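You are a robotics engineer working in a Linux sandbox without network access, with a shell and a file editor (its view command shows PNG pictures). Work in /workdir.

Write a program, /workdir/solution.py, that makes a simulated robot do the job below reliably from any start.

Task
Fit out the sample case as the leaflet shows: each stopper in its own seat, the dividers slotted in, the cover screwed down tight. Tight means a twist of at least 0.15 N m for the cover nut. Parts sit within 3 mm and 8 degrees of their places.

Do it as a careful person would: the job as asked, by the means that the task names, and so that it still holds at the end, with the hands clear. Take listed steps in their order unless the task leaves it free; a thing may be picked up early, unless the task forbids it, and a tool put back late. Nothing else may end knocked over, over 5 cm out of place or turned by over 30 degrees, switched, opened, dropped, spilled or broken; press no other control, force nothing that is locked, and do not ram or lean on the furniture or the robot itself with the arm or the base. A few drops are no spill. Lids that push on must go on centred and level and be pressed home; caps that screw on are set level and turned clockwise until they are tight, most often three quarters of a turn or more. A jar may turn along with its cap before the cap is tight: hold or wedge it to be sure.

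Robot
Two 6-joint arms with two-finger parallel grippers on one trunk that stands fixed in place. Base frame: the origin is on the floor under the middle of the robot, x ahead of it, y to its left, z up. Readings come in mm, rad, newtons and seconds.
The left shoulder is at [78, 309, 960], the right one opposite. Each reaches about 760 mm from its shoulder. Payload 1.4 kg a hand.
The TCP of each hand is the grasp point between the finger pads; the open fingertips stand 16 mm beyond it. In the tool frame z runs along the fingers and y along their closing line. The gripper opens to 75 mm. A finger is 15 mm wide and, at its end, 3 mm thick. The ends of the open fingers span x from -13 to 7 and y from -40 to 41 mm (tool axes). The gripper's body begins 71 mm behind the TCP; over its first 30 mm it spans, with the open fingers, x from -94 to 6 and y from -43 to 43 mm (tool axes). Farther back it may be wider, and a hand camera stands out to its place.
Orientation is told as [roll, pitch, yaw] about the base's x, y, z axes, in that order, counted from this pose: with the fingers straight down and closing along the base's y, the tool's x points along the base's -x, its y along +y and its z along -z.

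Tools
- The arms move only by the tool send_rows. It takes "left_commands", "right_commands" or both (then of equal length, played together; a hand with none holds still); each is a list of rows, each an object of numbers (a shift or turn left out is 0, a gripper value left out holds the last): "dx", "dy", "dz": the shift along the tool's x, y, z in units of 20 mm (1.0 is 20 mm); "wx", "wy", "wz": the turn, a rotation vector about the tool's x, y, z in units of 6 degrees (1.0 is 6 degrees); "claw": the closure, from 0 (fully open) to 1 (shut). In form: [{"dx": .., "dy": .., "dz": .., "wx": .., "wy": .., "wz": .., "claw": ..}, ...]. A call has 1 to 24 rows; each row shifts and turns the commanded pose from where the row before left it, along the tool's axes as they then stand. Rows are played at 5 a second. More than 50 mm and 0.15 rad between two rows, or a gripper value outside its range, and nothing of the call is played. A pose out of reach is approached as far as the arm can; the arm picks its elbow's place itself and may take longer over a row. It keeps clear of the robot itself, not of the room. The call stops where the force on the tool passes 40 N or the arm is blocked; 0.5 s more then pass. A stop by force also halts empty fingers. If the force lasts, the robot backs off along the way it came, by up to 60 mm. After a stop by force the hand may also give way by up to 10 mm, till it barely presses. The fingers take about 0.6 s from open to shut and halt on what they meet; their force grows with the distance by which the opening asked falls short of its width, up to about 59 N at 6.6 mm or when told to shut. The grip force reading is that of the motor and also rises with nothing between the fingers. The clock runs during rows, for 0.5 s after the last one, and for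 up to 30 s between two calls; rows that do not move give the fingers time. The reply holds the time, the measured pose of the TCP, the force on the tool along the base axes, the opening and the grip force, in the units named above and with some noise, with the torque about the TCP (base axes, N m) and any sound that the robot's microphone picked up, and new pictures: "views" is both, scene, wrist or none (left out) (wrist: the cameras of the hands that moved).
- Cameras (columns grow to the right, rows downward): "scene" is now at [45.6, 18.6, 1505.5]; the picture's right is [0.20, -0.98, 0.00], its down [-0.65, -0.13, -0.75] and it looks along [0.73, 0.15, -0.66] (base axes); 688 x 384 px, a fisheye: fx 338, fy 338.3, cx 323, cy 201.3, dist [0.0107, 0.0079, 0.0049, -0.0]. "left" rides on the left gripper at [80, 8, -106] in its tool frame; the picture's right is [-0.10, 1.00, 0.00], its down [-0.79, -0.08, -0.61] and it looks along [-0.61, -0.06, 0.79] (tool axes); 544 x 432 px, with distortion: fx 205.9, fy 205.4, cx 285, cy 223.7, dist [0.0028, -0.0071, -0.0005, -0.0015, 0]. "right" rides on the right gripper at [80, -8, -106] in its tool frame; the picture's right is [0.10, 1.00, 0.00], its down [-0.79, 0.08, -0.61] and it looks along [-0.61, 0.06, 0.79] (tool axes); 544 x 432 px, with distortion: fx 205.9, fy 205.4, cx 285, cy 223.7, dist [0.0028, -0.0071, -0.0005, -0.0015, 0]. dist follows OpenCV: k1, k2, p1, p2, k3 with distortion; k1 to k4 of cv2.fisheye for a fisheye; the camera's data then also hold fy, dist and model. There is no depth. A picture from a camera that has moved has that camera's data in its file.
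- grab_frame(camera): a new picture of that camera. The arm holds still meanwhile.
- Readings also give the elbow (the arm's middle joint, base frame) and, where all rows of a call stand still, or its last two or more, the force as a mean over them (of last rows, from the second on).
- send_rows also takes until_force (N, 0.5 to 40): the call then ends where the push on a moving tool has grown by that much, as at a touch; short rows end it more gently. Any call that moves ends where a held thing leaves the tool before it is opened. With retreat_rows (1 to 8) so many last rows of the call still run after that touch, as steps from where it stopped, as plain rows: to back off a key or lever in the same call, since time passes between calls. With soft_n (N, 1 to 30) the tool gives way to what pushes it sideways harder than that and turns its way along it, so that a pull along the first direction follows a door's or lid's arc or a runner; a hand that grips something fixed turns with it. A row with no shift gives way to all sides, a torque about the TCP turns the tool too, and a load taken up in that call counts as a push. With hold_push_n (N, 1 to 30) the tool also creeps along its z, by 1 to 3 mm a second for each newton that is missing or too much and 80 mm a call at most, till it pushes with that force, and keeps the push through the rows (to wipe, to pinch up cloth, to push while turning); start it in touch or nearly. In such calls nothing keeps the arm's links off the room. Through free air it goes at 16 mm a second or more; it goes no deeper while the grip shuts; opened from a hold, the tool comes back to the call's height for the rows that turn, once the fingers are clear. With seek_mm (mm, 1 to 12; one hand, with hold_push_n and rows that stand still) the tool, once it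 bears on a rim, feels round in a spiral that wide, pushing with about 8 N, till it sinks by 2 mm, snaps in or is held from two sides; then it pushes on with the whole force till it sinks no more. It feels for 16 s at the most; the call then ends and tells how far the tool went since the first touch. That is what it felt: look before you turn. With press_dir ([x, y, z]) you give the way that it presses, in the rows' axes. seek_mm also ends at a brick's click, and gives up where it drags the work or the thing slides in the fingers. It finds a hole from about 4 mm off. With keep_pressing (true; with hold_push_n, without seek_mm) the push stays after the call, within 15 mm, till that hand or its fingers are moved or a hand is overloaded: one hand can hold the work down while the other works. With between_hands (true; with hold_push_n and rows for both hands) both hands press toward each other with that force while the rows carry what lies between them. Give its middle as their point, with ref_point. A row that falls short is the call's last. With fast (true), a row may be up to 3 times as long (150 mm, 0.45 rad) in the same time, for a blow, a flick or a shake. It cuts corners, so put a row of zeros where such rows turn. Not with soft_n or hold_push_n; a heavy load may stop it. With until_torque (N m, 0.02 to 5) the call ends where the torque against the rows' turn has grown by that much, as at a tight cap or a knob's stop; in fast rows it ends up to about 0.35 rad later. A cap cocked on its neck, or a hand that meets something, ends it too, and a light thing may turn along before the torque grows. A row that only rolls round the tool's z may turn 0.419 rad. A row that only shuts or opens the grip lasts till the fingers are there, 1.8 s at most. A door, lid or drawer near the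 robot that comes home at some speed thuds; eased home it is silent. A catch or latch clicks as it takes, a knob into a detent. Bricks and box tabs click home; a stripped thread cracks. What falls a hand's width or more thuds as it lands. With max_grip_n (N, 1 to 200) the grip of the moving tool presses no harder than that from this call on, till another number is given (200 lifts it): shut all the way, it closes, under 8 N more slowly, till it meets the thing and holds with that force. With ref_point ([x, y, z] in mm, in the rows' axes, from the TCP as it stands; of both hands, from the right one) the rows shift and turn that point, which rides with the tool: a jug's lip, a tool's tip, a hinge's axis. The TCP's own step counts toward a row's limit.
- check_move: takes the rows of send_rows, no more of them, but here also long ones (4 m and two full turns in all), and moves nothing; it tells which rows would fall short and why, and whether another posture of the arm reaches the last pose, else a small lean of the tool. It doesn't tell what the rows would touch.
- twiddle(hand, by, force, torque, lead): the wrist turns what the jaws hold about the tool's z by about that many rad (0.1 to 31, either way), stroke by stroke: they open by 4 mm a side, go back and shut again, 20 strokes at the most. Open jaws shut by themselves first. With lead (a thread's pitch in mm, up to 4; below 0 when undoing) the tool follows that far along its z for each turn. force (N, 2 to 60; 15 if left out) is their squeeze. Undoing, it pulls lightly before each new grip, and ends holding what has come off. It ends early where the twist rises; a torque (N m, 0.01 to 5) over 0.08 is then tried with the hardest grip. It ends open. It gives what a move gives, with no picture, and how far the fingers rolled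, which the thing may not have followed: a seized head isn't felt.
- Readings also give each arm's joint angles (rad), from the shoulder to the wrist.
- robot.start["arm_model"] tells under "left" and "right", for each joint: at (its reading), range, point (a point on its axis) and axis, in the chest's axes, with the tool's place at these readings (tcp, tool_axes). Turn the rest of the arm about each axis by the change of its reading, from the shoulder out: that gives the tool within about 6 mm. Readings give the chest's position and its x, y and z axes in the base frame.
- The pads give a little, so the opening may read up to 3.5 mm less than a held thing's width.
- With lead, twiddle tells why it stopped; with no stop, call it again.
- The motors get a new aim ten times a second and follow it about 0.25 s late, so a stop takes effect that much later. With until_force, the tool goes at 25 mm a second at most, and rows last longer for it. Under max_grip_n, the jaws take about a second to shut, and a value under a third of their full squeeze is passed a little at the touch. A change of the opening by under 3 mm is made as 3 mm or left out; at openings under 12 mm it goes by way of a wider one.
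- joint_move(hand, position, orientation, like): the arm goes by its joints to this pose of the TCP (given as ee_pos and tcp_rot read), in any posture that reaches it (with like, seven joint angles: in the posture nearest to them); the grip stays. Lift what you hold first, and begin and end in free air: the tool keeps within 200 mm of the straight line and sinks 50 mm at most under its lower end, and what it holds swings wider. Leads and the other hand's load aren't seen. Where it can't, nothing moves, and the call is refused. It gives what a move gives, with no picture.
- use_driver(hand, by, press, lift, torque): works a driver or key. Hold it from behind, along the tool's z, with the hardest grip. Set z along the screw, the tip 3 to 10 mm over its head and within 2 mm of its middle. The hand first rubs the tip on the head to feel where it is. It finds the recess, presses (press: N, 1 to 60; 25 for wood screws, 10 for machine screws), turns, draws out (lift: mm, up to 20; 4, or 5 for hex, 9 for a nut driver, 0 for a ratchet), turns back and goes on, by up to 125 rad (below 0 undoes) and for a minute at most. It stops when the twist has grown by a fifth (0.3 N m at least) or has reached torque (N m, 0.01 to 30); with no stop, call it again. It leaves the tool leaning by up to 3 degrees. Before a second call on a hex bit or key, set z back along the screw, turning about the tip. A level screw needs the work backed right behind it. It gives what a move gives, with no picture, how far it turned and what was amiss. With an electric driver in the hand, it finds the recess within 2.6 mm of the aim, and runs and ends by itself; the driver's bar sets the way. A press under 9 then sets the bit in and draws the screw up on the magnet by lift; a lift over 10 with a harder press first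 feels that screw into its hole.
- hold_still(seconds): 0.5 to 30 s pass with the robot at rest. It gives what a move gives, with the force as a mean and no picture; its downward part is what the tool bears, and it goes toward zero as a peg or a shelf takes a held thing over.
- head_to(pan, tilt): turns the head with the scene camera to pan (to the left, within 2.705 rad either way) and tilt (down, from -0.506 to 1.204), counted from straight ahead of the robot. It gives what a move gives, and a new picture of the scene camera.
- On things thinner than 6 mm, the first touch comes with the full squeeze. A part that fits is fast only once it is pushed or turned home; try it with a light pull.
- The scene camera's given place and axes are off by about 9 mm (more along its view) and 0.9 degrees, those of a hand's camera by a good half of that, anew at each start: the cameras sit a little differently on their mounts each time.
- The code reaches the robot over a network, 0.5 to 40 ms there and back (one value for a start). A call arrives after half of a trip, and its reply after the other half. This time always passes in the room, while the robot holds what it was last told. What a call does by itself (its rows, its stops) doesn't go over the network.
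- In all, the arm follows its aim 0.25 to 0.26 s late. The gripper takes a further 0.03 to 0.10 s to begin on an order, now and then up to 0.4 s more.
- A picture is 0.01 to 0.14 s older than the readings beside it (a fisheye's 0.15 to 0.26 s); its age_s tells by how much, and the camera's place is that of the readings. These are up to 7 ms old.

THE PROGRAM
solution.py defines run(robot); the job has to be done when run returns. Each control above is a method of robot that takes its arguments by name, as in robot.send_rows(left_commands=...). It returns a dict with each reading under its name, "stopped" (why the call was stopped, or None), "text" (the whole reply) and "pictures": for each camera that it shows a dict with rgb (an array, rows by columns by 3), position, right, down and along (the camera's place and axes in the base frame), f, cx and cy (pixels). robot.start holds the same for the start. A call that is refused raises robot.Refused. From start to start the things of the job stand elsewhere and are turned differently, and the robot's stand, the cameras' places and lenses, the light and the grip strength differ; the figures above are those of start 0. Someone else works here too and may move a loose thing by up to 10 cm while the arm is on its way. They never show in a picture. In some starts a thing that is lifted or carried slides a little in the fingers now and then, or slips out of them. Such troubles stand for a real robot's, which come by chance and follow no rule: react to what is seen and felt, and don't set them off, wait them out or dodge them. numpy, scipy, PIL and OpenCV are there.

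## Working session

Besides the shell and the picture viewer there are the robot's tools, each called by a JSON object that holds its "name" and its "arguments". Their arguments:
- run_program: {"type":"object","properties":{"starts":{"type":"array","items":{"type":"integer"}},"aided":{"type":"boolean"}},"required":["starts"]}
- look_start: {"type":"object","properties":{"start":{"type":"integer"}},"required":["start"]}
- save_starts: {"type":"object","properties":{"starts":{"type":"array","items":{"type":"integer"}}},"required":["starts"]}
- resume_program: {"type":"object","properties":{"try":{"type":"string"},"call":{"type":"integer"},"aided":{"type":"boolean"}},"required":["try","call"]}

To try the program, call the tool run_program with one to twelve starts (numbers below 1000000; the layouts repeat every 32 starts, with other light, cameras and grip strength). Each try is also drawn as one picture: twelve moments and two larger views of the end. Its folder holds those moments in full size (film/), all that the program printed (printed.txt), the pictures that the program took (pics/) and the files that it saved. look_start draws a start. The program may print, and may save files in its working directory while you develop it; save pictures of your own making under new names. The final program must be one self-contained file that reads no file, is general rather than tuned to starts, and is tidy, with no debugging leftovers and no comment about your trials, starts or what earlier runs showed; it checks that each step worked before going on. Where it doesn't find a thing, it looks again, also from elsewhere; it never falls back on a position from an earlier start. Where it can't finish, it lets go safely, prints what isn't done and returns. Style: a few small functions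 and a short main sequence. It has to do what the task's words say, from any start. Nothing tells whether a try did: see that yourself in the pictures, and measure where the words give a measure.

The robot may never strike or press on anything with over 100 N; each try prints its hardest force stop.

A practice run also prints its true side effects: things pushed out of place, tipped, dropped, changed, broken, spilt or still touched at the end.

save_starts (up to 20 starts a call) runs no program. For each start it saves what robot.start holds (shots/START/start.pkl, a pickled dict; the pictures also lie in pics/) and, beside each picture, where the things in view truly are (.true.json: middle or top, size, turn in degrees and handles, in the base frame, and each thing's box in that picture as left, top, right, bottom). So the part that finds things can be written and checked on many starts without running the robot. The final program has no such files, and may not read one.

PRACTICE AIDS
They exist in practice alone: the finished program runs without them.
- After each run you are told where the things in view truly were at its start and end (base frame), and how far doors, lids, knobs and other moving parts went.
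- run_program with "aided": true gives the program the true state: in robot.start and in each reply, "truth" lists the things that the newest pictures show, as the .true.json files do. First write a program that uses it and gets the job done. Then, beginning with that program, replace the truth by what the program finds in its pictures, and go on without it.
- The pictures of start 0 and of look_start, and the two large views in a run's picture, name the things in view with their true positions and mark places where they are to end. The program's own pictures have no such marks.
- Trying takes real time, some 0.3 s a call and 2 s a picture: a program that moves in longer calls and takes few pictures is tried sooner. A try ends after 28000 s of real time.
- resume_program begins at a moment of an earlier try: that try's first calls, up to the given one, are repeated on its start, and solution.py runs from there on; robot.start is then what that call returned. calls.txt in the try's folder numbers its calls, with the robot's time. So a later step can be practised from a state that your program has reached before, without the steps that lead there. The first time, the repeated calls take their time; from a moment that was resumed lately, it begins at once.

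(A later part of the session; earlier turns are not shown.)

```bash
cd /workdir && wc -l src/*.py && cat src/10_arm.py src/40_motion.py
```

```text
   118 src/10_arm.py
   366 src/20_vision.py
   151 src/30_models.py
   202 src/40_motion.py
   311 src/50_bench.py
   896 src/60_steps.py
  2044 total
from contextlib import suppress
from functools import cache, partial
from itertools import accumulate, product, takewhile

import cv2
import numpy as np
from scipy.ndimage import gaussian_filter1d
from scipy.optimize import least_squares
from scipy.spatial import ConvexHull
from scipy.spatial.transform import Rotation

TABLE = 740.0
DOWN = np.diag([-1.0, 1.0, -1.0])
UP = np.array([0.0, 0, 1])


class Trouble(Exception):
    """A step that could not be done."""


def frame(p=(0, 0, 0), R=np.eye(3)):
    T = np.eye(4)
    T[:3, :3], T[:3, 3] = R, p
    return T


def turn(v):
    return cv2.Rodrigues(np.asarray(v, float))[0]


def angle(R):
    return Rotation.from_matrix(R[:3, :3]).as_rotvec()


def flat(x, y, z, yaw=0.0):
    return frame((x, y, z), turn((0, 0, np.radians(yaw))))


def turns(yaws):
    return [flat(0, 0, 0, yaw) for yaw in yaws]


def heading(v):
    return np.degrees(np.arctan2(v[1], v[0]))


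def put(T, points):
    return np.asarray(points, float) @ T[:3, :3].T + T[:3, 3]


def moved(T, shift):
    return frame(T[:3, 3] + shift, T[:3, :3])


def tool(p, azimuth, lean, roll=0.0):
    """The hand at p, its fingers leaning from straight down toward the azimuth."""
    R = turn((0, 0, np.radians(azimuth))) @ turn((0, -np.radians(lean), 0)) @ DOWN
    return frame(p, R @ turn((0, 0, -np.radians(roll))))


def tips_at(p, azimuth, lean):
    """The hand with the lower edge of its fingertips level with p, and their middle over it."""
    return tool(p + 5.5 * abs(np.sin(np.radians(lean))) * UP, azimuth, lean) @ frame((0, 0, -16))


def between(A, B, s):
    return frame(A[:3, 3] + s * (B[:3, 3] - A[:3, 3]), A[:3, :3] @ turn(s * angle(A[:3, :3].T @ B[:3, :3])))


inv = np.linalg.inv
norm = np.linalg.norm


# ---------------------------------------------------------------- the arms' geometry

UPPER, FORE, CROOK, WRIST, TOOL = 264.0, np.hypot(60, 245), np.arctan2(60, 245), 74.0, np.array([44, 0, 166.2])
LOW, HIGH = np.array([-2.5, -1.5, 0.45, -1.5, 0.07, -2.02]), np.array([2.5, 2.0, 3.0, 1.5, 3.07, 2.02])


class Linkage:
    """The geometry of one arm. The left one is the right one's mirror image."""

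    def __init__(self, side):
        self.side, self.sign = side, 1 if side == "right" else -1
        self.base = np.array([60, -300 * self.sign, 960.0])

    def links(self, q):
        s = self.sign
        steps = [(self.base, (0, 0, s * q[0])), ((20, 0, 0), (0, q[1], 0)), ((0, 0, UPPER), (0, q[2], 0)),
                 ((-60, 0, 245), (0, q[3], 0)), ((0, 0, WRIST), (s * (q[4] - np.pi / 2), 0, 0)),
                 ((0, 0, 0), (0, 0, s * q[5])), (TOOL, (0, 0, 0))]
        return list(accumulate((frame(p, turn(v)) for p, v in steps), np.matmul))

    def fk(self, q):
        return self.links(q)[-1]

    def jacobian(self, q, point=None):
        *links, tcp = self.links(q)
        axes = [T[:3, k] * s for T, k, s in zip(links, (2, 1, 1, 1, 0, 2), (self.sign, 1, 1, 1, self.sign, self.sign))]
        arms = (tcp[:3, 3] if point is None else point) - np.array(links)[:, :3, 3]
        return np.vstack([np.cross(axes, arms).T, np.transpose(axes)])

    def ik(self, T):
        """Joint angles for a pose; too far a pose gives an elbow angle below its limit."""
        x, y, z = T[:3, 3] - T[:3, :3] @ TOOL - self.base
        swing = np.arctan2(y, x)
        R = turn((0, 0, -swing)) @ T[:3, :3]
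        pitch, wag, roll = np.arctan2(R[0, 2], R[2, 2]) % (2 * np.pi), -np.arcsin(R[1, 2]), np.arctan2(R[1, 0], R[1, 1])
        r, z = np.hypot(x, y) - 20 - WRIST * np.sin(pitch), z - WRIST * np.cos(pitch)
        bend = np.arccos(np.clip((r * r + z * z - UPPER ** 2 - FORE ** 2) / (2 * UPPER * FORE), -1, 1))
        lift = np.arctan2(r, z) - np.arctan2(FORE * np.sin(bend), UPPER + FORE * np.cos(bend))
        elbow = bend + CROOK
        return np.array([self.sign * swing, lift, elbow, pitch - lift - elbow, self.sign * wag + np.pi / 2, self.sign * roll])

    @staticmethod
    def slack(q):
        """How far the joints stay from their limits, in rad."""
        return min((q - LOW).min(), (HIGH - q).min())


# ---------------------------------------------------------------- moving an arm with soft, sticky joints

LAG = np.array([4.5, 21, 14, 11, 9, 8]) / 1000      # how far a sliding joint trails its command
BIAS = np.array([0, -2, -2, -2, 0, 0]) / 1000       # the command that leaves a joint unloaded
STICK = np.array([10, 27, 17, 13, 10, 12]) / 1000   # the short pulse that just makes a joint slip
STIFFNESS = np.array([80, 80, 80, 10, 10, 10]) * 1000.0
CLEAR = TABLE + 115                                 # the height at which a hand passes over everything


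class Arm(Linkage):
    """The hand is truly at drift @ fk(q + offsets) @ tip, and its camera at hand @ eye."""

    def __init__(self, robot, side):
        super().__init__(side)
        self.robot, self.hand = robot, Thing("hand", [])
        self.offsets, self.tip, self.drift = np.zeros(6), np.eye(4), np.eye(4)
        self.stick, self.q, self.backlash = np.array([STICK, STICK]), np.zeros(6), np.zeros(6)
        self.read(robot.start)
        self.eye = inv(self.reading) @ View(robot.start["pictures"][side]).pose
        self.sync()

    pose = property(lambda self: self.hand.pose)

    def true(self, q):
        return self.drift @ self.fk(q + self.backlash + self.offsets) @ self.tip

    def solve(self, T):
        return self.ik(inv(self.drift) @ T @ inv(self.tip)) - self.offsets - self.backlash

    def room(self, T):
        return self.slack(self.solve(T))

    def facing(self, p, lean, roll=0.0):
        return tool(p, heading(p - self.base), lean, self.sign * roll)

    def over(self, p, lean=0, roll=0.0, ahead=0.0):
        """The hand at p, or that far behind it, leaning outward by at least that much and by as much as it takes to reach."""
        poses = [self.facing(p, more, roll) @ frame((0, 0, -ahead)) for more in range(lean, 58, 2)]
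        return next((T for T in poses if self.room(T) > 0.2), poses[-1])

    def lifted(self, T, mm):
        """The pose raised by the shoulder alone, which takes no more reach."""
        return self.true(self.solve(T) - [0, mm / norm(T[:2, 3] - self.base[:2]), 0, 0, 0, 0])

    def above(self, T, mm):
        """The pose raised straight up, if that is within reach."""
        return max(moved(T, mm * UP), self.lifted(T, mm), key=lambda P: min(self.room(P), 0.15))

    def read(self, reply):
        R = Rotation.from_euler("xyz", reply[self.side + "_tcp_rot"]).as_matrix() @ DOWN
        self.reading, self.opening = frame(reply[self.side + "_ee_pos"], R), reply[self.side + "_grip_width"]
        before, self.q, self.reply = self.q, self.ik(self.reading), reply
        self.backlash[0] = np.clip(self.backlash[0] + before[0] - self.q[0], -0.0025, 0.0025)
        self.hand.at(self.true(self.q)).bodies = hand_bodies(round(self.opening, 1))

    def view(self):
        return View(self.robot.grab_frame(camera=self.side)["pictures"][self.side], self.pose @ self.eye)

    def sync(self):
        """Makes the commanded pose known, by commanding the present one outright."""
        self.aim = self.reading
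        rpy = Rotation.from_matrix(self.aim[:3, :3] @ DOWN).as_euler("xyz")
        with suppress(self.robot.Refused):
            self.read(self.robot.joint_move(hand=self.side, position=self.aim[:3, 3].tolist(), orientation=rpy.tolist()))

    def send(self, rows, **options):
        for k in range(0, len(rows), 24):
            self.read(self.robot.send_rows(**{self.side + "_commands": rows[k:k + 24]}, **options))
            if self.reply["stopped"]:
                why = self.reply["stopped"]
                self.sync()
                raise Trouble(f"the {self.side} arm was stopped: {why}")

    def play(self, commands, **options):
        """Plays joint commands, one a row."""
        rows = []
        for q in commands:
            start, goal = self.aim, self.fk(np.clip(q, LOW - 0.05, HIGH + 0.03))
            whole = inv(start) @ goal
            n = int(max(norm(whole[:3, 3]) / 48, norm(angle(whole)) / 0.14)) + 1
            for k in range(n):
                pose = between(start, goal, (k + 1) / n)
                step, self.aim = inv(self.aim) @ pose, pose
                values = np.r_[step[:3, 3] / 20, np.degrees(angle(step)) / 6].tolist()
                rows.append(dict(zip(("dx", "dy", "dz", "wx", "wy", "wz"), values)))
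        self.send(rows, **options)

    def jaws(self, opening, force=200):
        self.send([{"claw": float(np.clip(1 - opening / 75, 0, 1))}], max_grip_n=force)

    def follow(self, path, push=0.0, **options):
        """Follows joint angles, commanding ahead by what friction holds back, and pushing down with that force."""
        way = np.clip(np.diff(np.vstack([self.q, path]), axis=0) / 0.004, -1, 1)
        commands = list(path + BIAS + way * LAG - [self.jacobian(q)[2] * push / STIFFNESS for q in path])
        self.play(commands + commands[-1:], **options)

    def line(self, goals, step):
        path, start = [], self.pose
        for goal in goals:
            whole = inv(start) @ goal
            n = int(max(norm(whole[:3, 3]), 300 * norm(angle(whole))) / step) + 1
            path += [self.solve(between(start, goal, (k + 1) / n)) for k in range(n)]
            start = goal

    def glide(self, *goals, step=15.0, **options):
        path = self.line(goals, step)
        if min(map(self.slack, path)) < min(self.slack(self.q), 0) - 0.03:
            raise Trouble(f"the {self.side} arm can't reach {goals[-1][:3, 3].round()}")
        self.follow(path, **options)
        if norm((self.pose - goals[-1])[:3, 3]) > 50:
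            raise Trouble(f"the {self.side} arm is held up")

    def raised(self, T, z):
        """The pose lifted to at least that height, and leant outward and drawn in if it takes that."""
        rise, outward = max(z - T[2, 3], 0), flat(0, 0, 0, heading(T[:3, 3] - self.base))
        poses = [frame(T[:3, 3] + rise * UP - 100 * lean * outward[:3, 0], turn(-lean * outward[:3, 1]) @ T[:3, :3])
                 for lean in np.arange(0, 0.4, 0.02)]
        return next((P for P in poses if self.room(P) > 0.02), self.lifted(T, rise))

    def travel(self, goal, clear=CLEAR, step=35.0):
        """Goes up, across and down."""
        self.drift = np.eye(4)
        self.sync()
        start, end = self.raised(self.pose, clear), self.raised(goal, clear)
        ways = [(start, end)] + [[self.raised(self.true(q), clear) for q in np.linspace(self.solve(T), self.solve(end), 12)]
                                 for T in (start, self.lifted(self.pose, max(clear - self.pose[2, 3], 0) + 30))]
        across = max(ways, key=lambda way: min(0, *map(self.slack, self.line(way, step))))
        self.glide(*across, goal, step=step)

    def rest(self, laden=False):
        """Moves the hand out of the way. A laden one stays over the table and keeps its lean."""
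        x, lean = (440, np.degrees(np.arccos(-self.pose[2, 2]))) if laden else (300, 10)
        goal = self.facing(np.array([x, -480 * self.sign, 950]), lean)
        if norm(goal[:3, 3] - self.pose[:3, 3]) > 40:
            self.travel(goal, CLEAR + 50)

    def landing(self, goal, marks, joints):
        """Where the marks (points that ride with the hand) would land if only these joints moved:
        the joint angles, the sideways miss in mm and the tilt in degrees."""
        q = self.q.copy()
        for _ in range(4):
            T = self.true(q)
            J = np.array([self.jacobian(q + self.offsets, p) for p in put(T, marks)])
            miss, tilt = put(goal, marks) - put(T, marks), angle(goal @ inv(T))
            rows = np.vstack([*J[:, :2], *0.2 * J[:, 2:3], 30 * J[:, 2].mean(0), 15 * J[0, 3:]])
            wants = np.r_[miss[:, :2].ravel(), 0.2 * miss[:, 2], 30 * miss[:, 2].mean(), 15 * tilt]
            q[joints] += np.linalg.lstsq(rows[:, joints], wants)[0]
        return q, norm(miss[:, :2], axis=1).max(), np.degrees(norm(tilt))

    def nudge(self, change):
        """Moves joints a little by a short pulse, and learns how much of it their friction takes."""
        start, way, size = self.q, np.sign(change), np.abs(change)
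        side = (way > 0).astype(int), range(6)
        pulse = start + BIAS + way * (self.stick[side] + size + np.minimum(size * [0.6, 0, 0.2, 0.6, 0.6, 0.6], 0.007))
        self.play([pulse, pulse, start + BIAS + change])
        short = way * np.clip(start + change - self.q, -0.006, 0.006)
        self.stick[side] = np.clip(self.stick[side] + 0.5 * short, 0.4 * STICK, 2 * STICK)
        log("    nudge", change * 1000, (self.q - start) * 1000)  # DEV

    def height(self, goal, marks):
        return (put(self.pose, marks) - put(goal, marks))[:, 2].mean()

    def poise(self, goal, marks, within, above=0.0, tilt=1.2):
        """Sets the hand that far above the goal, such that lowering the shoulder alone lands the marks on it."""
        play = max(within, 1.2) + 0.25 * above
        levers = np.array([500, 500, 500, 240, 170, 44 + norm(marks, axis=1).max()])
        lowest = np.inf
        for count in range(16):
            _, miss, lean = self.landing(goal, marks, [1])
            lowest = min(lowest, self.height(goal, marks))
            log("   poise %.2f %.2f h %.1f" % (miss, lean, self.height(goal, marks)))  # DEV
            if miss < within and lean < 1.5 * tilt and abs(self.height(goal, marks) - above) < play:
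                return True
            if count > 5 and lowest > above + play + 5:
                break
            q, miss, lean = self.landing(goal, marks, [1, 3, 4, 5])
            if miss > 0.6 * within or lean > tilt:
                q = self.solve(goal)
            change = q - self.q - [0, above / norm(goal[:2, 3] - self.base[:2]), 0, 0, 0, 0]
            self.nudge(change * (np.abs(change) * levers > [0.7, 0.7 * play, 2, 0.4 * within, 0.3 * within, 0.3 * within]))
        self.stick = np.array([STICK, STICK])
        return False

    def lower(self, goal, marks, beyond=0.0):
        """Lowers the shoulder alone to that far beyond the goal. Tells how high above the goal the marks stay."""
        q, start = self.landing(moved(goal, -beyond * UP), marks, [1])[0], self.q
        steps = int(abs(q[1] - start[1]) / 0.008) + 1
        way = np.sign(q - start) * (LAG + STICK) / 2
        self.play([start + (q - start) * min(k / steps, 1) + way + BIAS for k in range(1, steps + 2)])
        return self.height(goal, marks)

    def press(self, force, point):
        """Bears down on what lies under the point."""
        load = self.jacobian(self.q + self.offsets, point)[2] * -force / STIFFNESS
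        push = self.q + BIAS + [0, LAG[1], 0, 0, 0, 0]
        self.play([push + load * share for share in (0.3, 0.7, 1, 1)])

    def relax(self):
        self.play([self.q + BIAS])
```

```bash
cd /workdir && sed -n 1,470p src/60_steps.py
```

```text
# ---------------------------------------------------------------- taking, carrying and setting down

TIPS = np.array([[0, -12, 12.0], [0, 12, 12]])


def upright(thing):
    return flat(*thing.place, thing.yaw)


def square_to_pads(arm, plate):
    """The pads turn a divider until its faces, or else its edges, lie flat on them."""
    pivot, normal = frame(arm.pose[:3, 3]), plate.pose[:3, 0 if arm.opening < 20 else 2]
    about = np.cross(normal, arm.pose[:3, 1] * np.sign(arm.pose[:3, 1] @ normal))
    plate.at(pivot @ frame(R=turn(about / np.sinc(np.arcsin(norm(about)) / np.pi))) @ inv(pivot) @ plate.pose)


def take(bench, arm, thing, hand, force, spare=14, width=None):
    """Grips a thing, with the hand in that pose relative to where the thing is thought to be."""
    stand, width = lambda: thing.pose if thing.play is None else upright(thing), width or thing.width
    goal = lambda grip=inv(stand()) @ hand: stand() @ grip
    within = 1.0 if thing in bench.small_things else 2.2
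    if not bench.holder(thing):
        bench.other(arm).rest()
    arm.jaws(width + spare)
    for _ in range(4):
        arm.travel(arm.above(goal(), 35), max(CLEAR, goal()[2, 3] + 45))
        if bench.observe(arm, thing, 3) < 10:
            break
    arm.glide(arm.above(goal(), 25), arm.above(goal(), 8))
    for _ in range(3):
        if bench.observe(arm, thing) > 8 * within:
            raise Trouble(f"the {thing.name} is being moved")
        if arm.landing(goal(), TIPS, [1])[1] < 1.5 * within and abs(arm.height(goal(), TIPS)) < 0.6 + within:
            break
        arm.poise(goal(), TIPS, within, tilt=2)
    if arm.height(goal(), TIPS) > 4 + within:
        raise Trouble(f"the fingers don't get down to the {thing.name}")
    if thing in bench.dividers and not thing.base:
        arm.lower(goal(), TIPS, 4)
    arm.jaws(0, force)
    log(" shut", (inv(goal()) @ arm.pose)[:3, 3]) if norm((goal() - arm.pose)[:3, 3]) > 3 else None  # DEV
    arm.relax()
    log(" gripped", arm.opening, (inv(goal()) @ arm.pose)[:3, 3])  # DEV
    if not (2 if thing in bench.dividers else width - 4.5) < arm.opening < width + 2:
        raise Trouble(f"the fingers didn't get the {thing.name}")
    if thing in bench.dividers:
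        square_to_pads(arm, thing)
    thing.at(moved(thing.pose, -put(inv(arm.pose) @ thing.pose, thing.middle)[1] * arm.pose[:3, 1]))
    if thing not in bench.dividers:
        bench.align(arm.view(), arm, {thing: thing.doubt(1)}, sway=STEADY)
    thing.on(arm.hand).astray = False


def let_go(arm, thing, base, spare=12):
    arm.relax()
    arm.jaws(arm.opening + spare)
    thing.on(base)


def bare_table(bench, view, area):
    like, expected, _ = likeness(view, bench.things, area)
    return (like[..., 0] > 0.45) & (expected == 0)


def bare_place(bench, arm, aside=0):
    """A bare place where the arm reaches straight down, at least that far to its side of the table."""
    area = grid((450, -(310 + aside / 2) * arm.sign), (120, 310 - aside / 2), 4, TABLE)
    bare = np.pad(np.uint8(bare_table(bench, bench.scene(), area)), 1)
    room = 4 * cv2.distanceTransform(bare, cv2.DIST_L2, 5)[1:-1, 1:-1]
    worth = np.minimum(room, 60) - 0.3 * np.maximum(norm(area - arm.base, axis=2) - 510, 0) - 0.01 * np.abs(area[..., 1])
    log(" bare", room.ravel()[worth.argmax()], area.reshape(-1, 3)[worth.argmax()])  # DEV
    return frame(area.reshape(-1, 3)[worth.argmax()])


def spare_place(bench, arm, thing):
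    """Where a thing can wait."""
    if thing in bench.dividers:
        return bench.case.pose @ flat(131, (thing.half - 151.5) * arm.sign, 0, 90 - 90 * arm.sign)
    if thing in bench.stoppers and arm is bench.right:
        vacant = [t.home for t in bench.stoppers if t is thing or t.round and thing.round and t.base is bench.case]
        return bench.tray.pose @ moved(min(vacant, key=lambda T: T[1, 3]), (-25 * thing.round, 0, 0))
    return thing.home if thing is bench.cover else bare_place(bench, arm)


def askew(thing, pose):
    """By how many degrees a thing in that pose is tipped out of its proper stance."""
    return np.degrees(abs(np.arcsin(np.clip(pose[2, :3] @ thing.axis, -1, 1)) - np.arcsin(thing.axis[2])))


def unrest(thing, pose):
    """What speaks against letting go of a thing in that pose: it should come to rest properly, or else on its side."""
    return np.interp(askew(thing, pose), (0, 45, 90, 135, 180), (0, 20, 12, 32, 24))


def rest_pose(bench, arm, thing, place):
    """The best pose in which the hand can set down what it holds."""
    def worth(T):
        total = bench.ease(arm, T @ inv(thing.local), arm.opening + 12, thing) - unrest(thing, T)
        if askew(thing, T) > 45 and total > -50:     # it has to be taken once more, with the fingers leaning far back
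            again = tips_at(put(T, thing.middle) - 6 * UP, heading(T[:3, :3] @ thing.axis), -38)
            return total + max(bench.ease(arm, again, thing.width + 10, thing), -10) / 2 - 6
        return total - 20 * (not thing.round) * abs(T[:3, 0] @ place[:3, 1])

    ways = (tool(UP, side, lean) @ thing.local for side in range(0, 360, 10) for lean in range(-40, 47, 3))
    return max((moved(thing.resting(T[:3, :3]), place[:3, 3]) for T in ways), key=worth)


def toppling_pose(bench, arm, plate, place):
    """The pose in which a divider is let go to lie flat; if it is held by its faces, it is to fall toward the robot."""
    lean, by_faces = np.degrees(np.arcsin(plate.local[2, 1] * -np.sign(plate.local[0, 1]))), arm.opening < 20
    R = turn((0, -0.25 * by_faces, 0)) @ (place @ tool(UP, 90, np.clip(lean, 0, 44)) @ plate.local)[:3, :3]
    return moved(plate.resting(R), place[:3, 3] + (16 * by_faces, 0, 0))


def lowest_way(bench, arm, thing, goal):
    """The least height at which the hand and what it holds pass well over everything."""
    points = np.vstack([hand_points(round(arm.opening)), put(thing.local, thing.corners)])
    for clear in np.arange(TABLE + 38, CLEAR, 8):
        ends = arm.raised(arm.pose, clear), arm.raised(goal, clear)
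        swept = np.vstack([put(between(*ends, share), points) for share in np.linspace(0, 1, 40)])
        if min(t.gap(swept) for t in bench.things[1:] if t is not thing) > 15:
            return clear
    return CLEAR


def set_down(bench, arm, thing, place):
    pose = place if thing is bench.cover else (toppling_pose if thing in bench.dividers else rest_pose)(bench, arm, thing, place)
    goal = pose @ inv(thing.local)
    log(" down", goal[:3, 2], askew(thing, goal @ thing.local), lowest_way(bench, arm, thing, arm.lifted(goal, 12)) - TABLE)  # DEV
    arm.travel(arm.lifted(goal, 12), lowest_way(bench, arm, thing, arm.lifted(goal, 12)), step=20)
    arm.lower(goal, TIPS, 2)
    let_go(arm, thing, None, max(12, 36 - arm.opening))
    thing.at(moved(thing.pose, (place[2, 3] - put(thing.pose, thing.corners)[:, 2].min()) * UP))
    if askew(thing, thing.pose) < 25:
        thing.at(flat(*thing.place[:2], place[2, 3], thing.yaw))
    arm.glide(arm.above(arm.pose, 25), step=5)


def carry(bench, arm, thing, *poses, **options):
    """Moves a held thing through poses in the case."""
    arm.glide(*(bench.case.pose @ T @ inv(thing.local) for T in poses), **options)


def bring(bench, arm, thing, pose, clear=CLEAR):
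    """Brings a held thing to a pose over the case, and looks at the case from there."""
    for _ in range(3):
        arm.travel(bench.case.pose @ pose @ inv(thing.local), clear)
        if bench.observe(arm, bench.case, 3) < 15:
            return


def heights(thing, marks):
    """How high above the case's floor the marks on a thing are."""
    return put(thing.pose, marks)[:, 2] - TABLE - FLOOR


def aim(bench, arm, thing, goal, marks, within, helper=None):
    """Poises a held thing over a pose in the case, so that lowering lands its marks there."""
    for first in (True, False, False, False):
        before, seen = thing.local, 0
        if thing is not bench.cover:
            seen = bench.observe_held(arm, thing, view := arm.view())
            bench.observe(arm, bench.case, 1, view)
        if helper and (first or not seen):
            seen += bench.observe_across(helper, thing)
        if not seen or norm((thing.local - before)[:3, 3]) > (25 if helper else 7):
            thing.astray = thing in bench.dividers
            raise Trouble(f"the {thing.name} has slid in the fingers")
        hand, points = bench.case.pose @ goal @ inv(thing.local), put(thing.local, marks)
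        if arm.landing(hand, points, [1])[1] < within and 2 < arm.height(hand, points) < 9:
            break
        arm.poise(hand, points, 0.7 * within, 6)
    return hand, points


def enter(bench, arm, thing, seat, marks, depth, within, rest=0.0, helper=None):
    """Lowers a held thing straight into its seat, down to the height where it is to be let go."""
    for shift in 2 * within * np.array([(0, 0), (0, 1), (0, -1), (1, 0), (-1, 0), (1, 1), (-1, -1), (1, -1), (-1, 1)]):
        carry(bench, arm, thing, moved(seat, (*shift, depth + 10)))
        height = arm.lower(*aim(bench, arm, thing, moved(seat, (*shift, depth)), marks, within, helper), 6)
        log(" entered", height)  # DEV
        if height < -1:
            carry(bench, arm, thing, moved(seat, (rest - 2) * UP), step=5)
            log(" seated", (inv(bench.case.pose @ seat) @ thing.pose)[:3, 3])  # DEV
            if thing.place[2] - TABLE - seat[2, 3] < rest + min(2.5, depth / 2):
                return
    raise Trouble(f"the {thing.name} doesn't go into its place")


def tipped(toe, height, ahead, tip, aside=0.0):
    """A shift up and toward the toe, with a tip about the toe that raises the heel, and a swing of the heel (mm)."""
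    way, length = toe / norm(toe), 2 * norm(toe)
    return frame(toe + height * UP + ahead * way, turn((tip * np.cross(UP, way) + aside * UP) / length)) @ frame(-toe)


# ---------------------------------------------------------------- stoppers and nuts that lie awkwardly

def odd_grips(thing):
    """Hand poses for a small thing however it lies, across it or by its ends, each with the width that it meets."""
    along, lowest = thing.pose[:3, :3] @ thing.axis, put(thing.pose, thing.corners)[:, 2].min()
    ways = [(thing.bodies[-1].middle, side, thing.width) for side in range(0, 360, 20 if abs(along[2]) > 0.98 else 180)]
    ways += [(thing.middle, side, np.ptp(thing.corners @ thing.axis)) for side in (90, -90) if abs(along[2]) < 0.3]
    for (point, side, width), lean, deep in product(ways, range(-38, 43, 5), (6, 3.5)):
        point, slant = np.maximum(put(thing.pose, point), (-np.inf, -np.inf, lowest + 7.5)), np.radians(abs(lean))
        yield tool(point, heading(along) + side, lean) @ frame((0, 0, (deep - 5.5 * np.sin(slant)) / np.cos(slant) - 16)), width, deep


def odd_grip(bench, thing):
    """The arm, hand pose and width by which a small thing can best be set straight, or None."""
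    def worth(arm, hand, width, deep):
        ends = (tool(UP, 0, lean) @ inv(hand) @ thing.pose for lean in range(-22, 45, 6))
        return bench.ease(arm, hand, width + 10, thing) - min(unrest(thing, T) for T in ends) + 1.2 * deep

    options = [(arm, *grip) for grip in odd_grips(thing) if bench.gap(grip[0], grip[1] + 10, thing) > -0.5
               for arm in bench.arms if arm.room(grip[0]) > 0.06]
    return options and max(options, key=lambda option: worth(*option))[:3]


def rake_free(bench, thing):
    """Drags a part out of a tight spot, or nearer, with the fingertips on its top."""
    arm, points, long = bench.nearest(thing.place), put(thing.pose, thing.corners), thing in bench.dividers
    top = np.r_[thing.centre[:2], points[:, 2].max()]
    if long:
        face(arm, thing)
        top = put(thing.pose, (0, 22 - thing.half, 18.5 + 16 * thing.pose[2, 2])) + 2 * UP
    space = lambda shift: sum(min(t.gap(points + k * shift + BOX * UP) for t in bench.things[1:] if t is not thing) for k in (0.3, 0.6, 1))
    shift = max(((25 + 35 * long) * T[:3, 0] for T in turns(range(0, 360, 15))),
                key=lambda shift: min(space(shift), 30) - 0.2 * max(norm(top + shift - arm.base), 520))
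    hand = bench.roomiest(arm, [arm.over(top, lean, roll, 16) for lean in (0, 20) for roll in range(-90, 91, 30)], 8, thing)
    log("rake", arm.side, top, shift)  # DEV
    bench.other(arm).rest()
    arm.jaws(8)
    arm.travel(arm.lifted(hand, 15))
    arm.poise(hand, TIPS, 2, 10, tilt=3)
    arm.lower(hand, TIPS, 4)
    arm.glide(moved(arm.pose, shift), step=4, push=1)
    thing.at(moved(thing.pose, shift))


def take_small(bench, thing, plan, force, spare):
    """Takes a stopper or a nut as planned. While there is no plan, it is set down afresh, or dragged to where that can be done."""
    for _ in range(6):
        if askew(thing, thing.pose) < 20 and (way := plan(bench, thing)):
            return take(bench, way[0], thing, way[1], force, spare)
        if way := odd_grip(bench, thing):
            log("straighten", way[0].side, way[1][:3, 2], way[2], askew(thing, thing.pose))  # DEV
            place = spare_place(bench, way[0], thing)
            take(bench, way[0], thing, way[1], force, 10, way[2])
            set_down(bench, way[0], thing, place)
        else:
            rake_free(bench, thing)
        bench.look_again(thing)
    raise Trouble(f"the {thing.name} can't be set straight")


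# ---------------------------------------------------------------- bringing the case within reach, and back

def nut_arm(bench, nut):
    return bench.arms[bench.nuts.index(nut) // 2]


def nut_grip(bench, nut, most=44):
    """The nut's arm and a hand pose for it that leans no more than it has to, or None."""
    arm = nut_arm(bench, nut)
    toward = heading(nut.place - arm.base) - nut.yaw
    hands = [nut.pose @ tips_at(3 * UP, toward + side, lean) for side in (0, 20, -20, 40, -40, 60, -60, 80, -80) for lean in range(0, most + 1, 4)]
    hand = max(hands, key=lambda T: bench.ease(arm, T, 42, nut) - 20 * T[2, 2])
    return (arm, hand) if arm.room(hand) > 0.05 and bench.gap(hand, 42, nut) > 0.5 else None


def park_nut(bench, nut):
    """Sets a nut aside, at the side of the arm that is to screw it on."""
    place = bare_place(bench, nut_arm(bench, nut), 220)
    take_small(bench, nut, nut_grip, 15, 17)
    set_down(bench, nut_arm(bench, nut), nut, place)


def shove_case(bench, goal):
    """Slides the case with both fingers on its front wall: pulls on its rim, or pushes on its face."""
    case, off = bench.case, 14 * np.sign(bench.case.place[0] - goal[0, 3])
    hooks = [tips_at((26 * np.tan(np.radians(lean)) - 64.5 if off > 0 else -90, 0, 20), 0, lean) for lean in range(30, 46, 3)]
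    room = lambda hook, arm: min(0.25, *(arm.room(T @ moved(hook, (off, 0, 60))) for T in (case.pose, goal)))
    hook, arm = max(product(hooks, bench.arms), key=lambda way: room(*way))
    bench.other(arm).rest()
    arm.jaws(75)
    for _ in range(3):
        arm.travel(case.pose @ moved(hook, (off, 0, 50)))
        if bench.observe(arm, case, 3) < 10:
            break
    arm.glide(case.pose @ moved(hook, (off, 0, 0)))
    target = goal
    for _ in range(3):
        arm.glide(target @ hook, step=8)
        pushed = arm.pose @ inv(hook)
        case.at(flat(*pushed[:2, 3], TABLE, heading(pushed[:3, 0])))
        bench.observe(arm, case, 5)
        log("case", case.place, case.yaw, arm.side, hook[:3, 2])  # DEV
        if abs(case.place[0] - goal[0, 3]) < 6:
            break
        target = moved(target, (goal[0, 3] - case.place[0], 0, 0))
    arm.glide(case.pose @ moved(hook, (off, 0, 0)), case.pose @ moved(hook, (off, 0, 60)))
    if abs(case.place[0] - goal[0, 3]) > 15:
        raise Trouble("the case doesn't slide")


def draw_case(bench):
    """Draws the case to where both hands reach its studs straight down, between the tray and the cover."""
    area = grid((400, 0), (120, 160), 4, TABLE)
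    edge = area[(bare_table(bench, bench.scene(), area).mean(1) > 0.5).argmax(), 0, 0]
    right, left = (put(t.pose, t.corners)[:, 1] for t in (bench.tray, bench.cover))
    log("edge", edge, right.max(), left.min())  # DEV
    bench.working_place = flat(np.clip(edge + 50, 432, 446), np.clip((right.max() + left.min()) / 2, -8, 8), TABLE)
    shove_case(bench, bench.working_place)


def return_case(bench):
    shove_case(bench, moved(bench.case.home, (-22, 0, 0)))


# ---------------------------------------------------------------- the stoppers

def stopper_grip(bench, stopper):
    """An arm and a hand pose that leave room both where the stopper is and at its seat, or None."""
    sides = range(-80, 81, 20) if stopper.round else [0, 180]
    here, options = stopper.pose @ flat(0, 0, 0, -stopper.yaw * stopper.round), []
    for arm, lean in product(bench.arms, range(4, 37, 4)):
        grips = [tips_at((0, 0, stopper.hold), side, lean) for side in sides]
        pick, place = (np.array([bench.ease(arm, T @ G, stopper.width + spare, stopper) for G in grips]) - 0.01 * np.abs(sides)
                       for T, spare in ((here, 14), (bench.case.pose @ moved(stopper.seat, 3 * UP), 8)))
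        options.append((pick.max() + place.max() - 0.12 * lean, arm, here @ grips[pick.argmax()]))
    worth, arm, hand = max(options, key=lambda option: option[0])
    log(stopper.name, arm.side, worth, hand[:3, 2], arm.reply["t"])  # DEV
    return (arm, hand) if worth > -20 and bench.gap(hand, stopper.width + 14, stopper) > 0.5 else None


def edge_into_ring(bench, arm, stopper, seat):
    """Sets the stopper's edge into the ring, draws it against the ring's wall and lays it level."""
    radius = stopper.corners[:, 0].max()
    toes, tip = [put(flat(0, 0, 0, yaw), (radius, 0, 0)) for yaw in range(0, 360, 30)], 0.32 * radius
    hand = lambda toe: bench.case.pose @ seat @ tipped(toe, 0, 0, tip) @ inv(stopper.local)
    toe = max(toes, key=lambda toe: bench.ease(arm, hand(toe), stopper.width, stopper) + 0.05 * (hand(toe) @ arm.eye)[2, 3])
    for _ in range(4):
        carry(bench, arm, stopper, seat @ tipped(toe, RING + 10, -2.5, tip))
        arm.lower(*aim(bench, arm, stopper, seat @ tipped(toe, RING, -2.5, tip), [toe], 1.0), 4)
        carry(bench, arm, stopper, seat @ tipped(toe, 0, 3, tip), step=1.5, push=1)
        log(" drawn", (inv(bench.case.pose @ seat) @ stopper.pose)[:3, 3], heights(stopper, [toe]))  # DEV
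        for aside in (0, 3, -3):
            carry(bench, arm, stopper, seat @ frame(np.cross(UP, toe) * aside / radius) @ tipped(toe, -2, 2, 0), step=5, push=1)
            log(" level", (inv(bench.case.pose @ seat) @ stopper.pose)[:3, 3])  # DEV
            if heights(stopper, [(0, 0, 0)])[0] < 1.5:
                return arm.press(3, stopper.place)
    raise Trouble(f"the {stopper.name} doesn't go into its ring")


def seat_stopper(bench, stopper):
    take_small(bench, stopper, stopper_grip, 10, 14)
    arm = bench.holder(stopper)
    seats = [stopper.seat @ T for T in turns(range(0, 360, 10 if stopper.round else 180))]
    hand = lambda seat: bench.case.pose @ seat @ inv(stopper.local)
    seat = max(seats, key=lambda T: bench.ease(arm, hand(T), stopper.width + 8, stopper) - 0.01 * abs(heading(-hand(T)[:3, 0])))
    bring(bench, arm, stopper, moved(seat, 45 * UP))
    if stopper.round:
        edge_into_ring(bench, arm, stopper, seat)
    else:
        enter(bench, arm, stopper, seat, [(x, 0, 0) for x in (-20, 20)], BOX, 0.8, max(BOX - stopper.hold, 0))
    let_go(arm, stopper, bench.case, 8)
    arm.glide(arm.above(arm.pose, 25), step=5)
    return arm


def in_seat(bench, stopper):
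    off = put(inv(bench.case.pose @ stopper.seat) @ stopper.pose, stopper.middle) - stopper.middle
    log(" off seat", off, askew(stopper, stopper.pose))  # DEV
    return norm(off) < (2.2 if stopper.round else 3) and askew(stopper, stopper.pose) < 6


def put_stopper(bench, stopper):
    """Seats a stopper, unless it sits already, and looks whether it does."""
    arm = bench.right if in_seat(bench, stopper) else seat_stopper(bench, stopper)
    if stopper.astray:      # it has just been seen in its seat from three sides
        stopper.on(bench.case).astray = False
        return
    bench.other(arm).rest()
    arm.travel(arm.over(put(bench.case.pose, stopper.seat[:3, 3]) + [15, 0, 85], 5), TABLE + 85)
    view = arm.view()
    bench.observe(arm, stopper.on(bench.case, stopper.seat).base, view=view)
    if not (bench.align(view, arm, {stopper: stopper.doubt(1.5)}, sway=STEADY) and in_seat(bench, stopper)):
        raise Trouble(f"the {stopper.name} isn't in its seat")


# ---------------------------------------------------------------- the dividers
# A divider can only be gripped squarely if its plane passes near the shoulder, so its rack is turned for that.
# Its heel is the end at the hand, its toe the other one.

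def face(arm, plate):
    """Makes the plate's nearer end its heel. Tells which way along its x leads away from the arm."""
    plate.local = plate.local @ flat(0, 0, 0, 180 * (put(inv(plate.pose), arm.base)[1] > 0))
    return -np.sign(put(inv(plate.pose), arm.base)[0])


def heel_grip(plate, lean, slant=0):
    return tips_at((0, -plate.hold, 23), 90 + slant, lean)


def square_grip(bench, arm, plate, rack_pose=None):
    """A grip near the heel of a divider in its rack, or None. Its clips let it tilt a little toward the arm.
    For a pose that the rack is yet to be given, some reach is kept in hand."""
    pose = upright(plate) if rack_pose is None else rack_pose @ inv(plate.base.pose) @ upright(plate)
    away = -np.sign(put(inv(pose), arm.base)[0])
    for lean, tilt in product(range(30, 53 if rack_pose is None else 47, 2), (0, 0.06)):
        grip = frame(R=turn((0, -away * tilt * (lean > 40), 0))) @ heel_grip(plate, lean)
        if arm.room(pose @ grip) > min(0.3, 1.45 - lean / 40) and bench.gap(pose @ grip, 18, plate.base) > 3:
            return grip
    return None


def astride(bench, arm, plate, grip, opening):
    """Lowers the open fingers to both sides of a divider."""
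    bench.other(arm).rest()
    arm.jaws(opening)
    arm.travel(arm.lifted(upright(plate) @ grip, 28))
    if bench.observe(arm, plate) > 25:
        raise Trouble(f"the {plate.name} is being moved")
    arm.poise(upright(plate) @ grip, TIPS, 2, 22, tilt=3)
    arm.lower(upright(plate) @ grip, TIPS)


def swing(plate, yaw):
    """A turn of the long divider and its rack about the point that stays when its heel is moved."""
    pivot = upright(plate) @ flat(0, 40, 0)
    return pivot @ flat(0, 0, 0, yaw) @ inv(pivot)


def plan_hook(bench, arm, plate):
    """How to draw the long divider within reach with one pad behind its top edge: cost, grip, opening and shift."""
    away, pose = face(arm, plate), upright(plate)
    needed = next((yaw for yaw in range(50) if square_grip(bench, arm, plate, swing(plate, -away * yaw) @ plate.base.pose) is not None), 50)
    shift = put(swing(plate, -away * min(needed + 3, 20)) @ pose, (0, -130, 0)) - put(pose, (0, -130, 0))
    wedge = lambda slant, lean, _: np.degrees(np.arctan(np.tan(np.radians(lean)) * np.sin(np.radians(slant))))
    others = [t for t in bench.things if t is not plate]
    for (slant, lean, roll), opening in product(sorted(product(range(15, 80, 5), range(36, 61, 3), range(15, 76, 15)),
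                                                       key=lambda way: max(wedge(*way), 30) + 0.1 * way[2]), (30, 42)):
        grip = tool((5 * away, -130, 37), 90 - away * slant, lean, away * roll) \
            @ frame((-5.5, away * opening / 2, 12 / np.cos(np.radians(lean)) - 16))
        if arm.room(pose @ grip) > 0.06:
            points = put(pose @ grip, hand_points(opening))
            if min(t.gap(np.vstack([points, points + shift])) for t in others) > 7 \
                    and plate.gap(points) > 0 and plate.gap(points + 6 * away * pose[:3, 0]) > 1:
                return wedge(slant, lean, roll) + 2 * needed, grip, opening, shift - 5 * away * pose[:3, 0]
    return np.inf, None, 0, None


def draw_long_rack(bench, arm):
    """Draws one end of the long divider toward the robot, until a hand can take it."""
    plate, rack = bench.long_divider, bench.long_rack
    bench.other(arm).rest()
    for _ in range(6):
        away = face(arm, plate)
        arm.jaws(75)
        arm.travel(arm.over(put(plate.pose, (-60 * away, -60, 85)), 25))
        bench.observe(arm, plate, 6)
        rack.home = rack.pose if rack.home is None else rack.home
        log(" rack", plate.base.place, plate.base.yaw, plate.local[:3, 3], np.degrees(angle(plate.local)))  # DEV
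        if square_grip(bench, arm, plate, rack.pose) is not None:
            return
        cost, grip, opening, shift = plan_hook(bench, arm, plate)
        if grip is None:
            break
```

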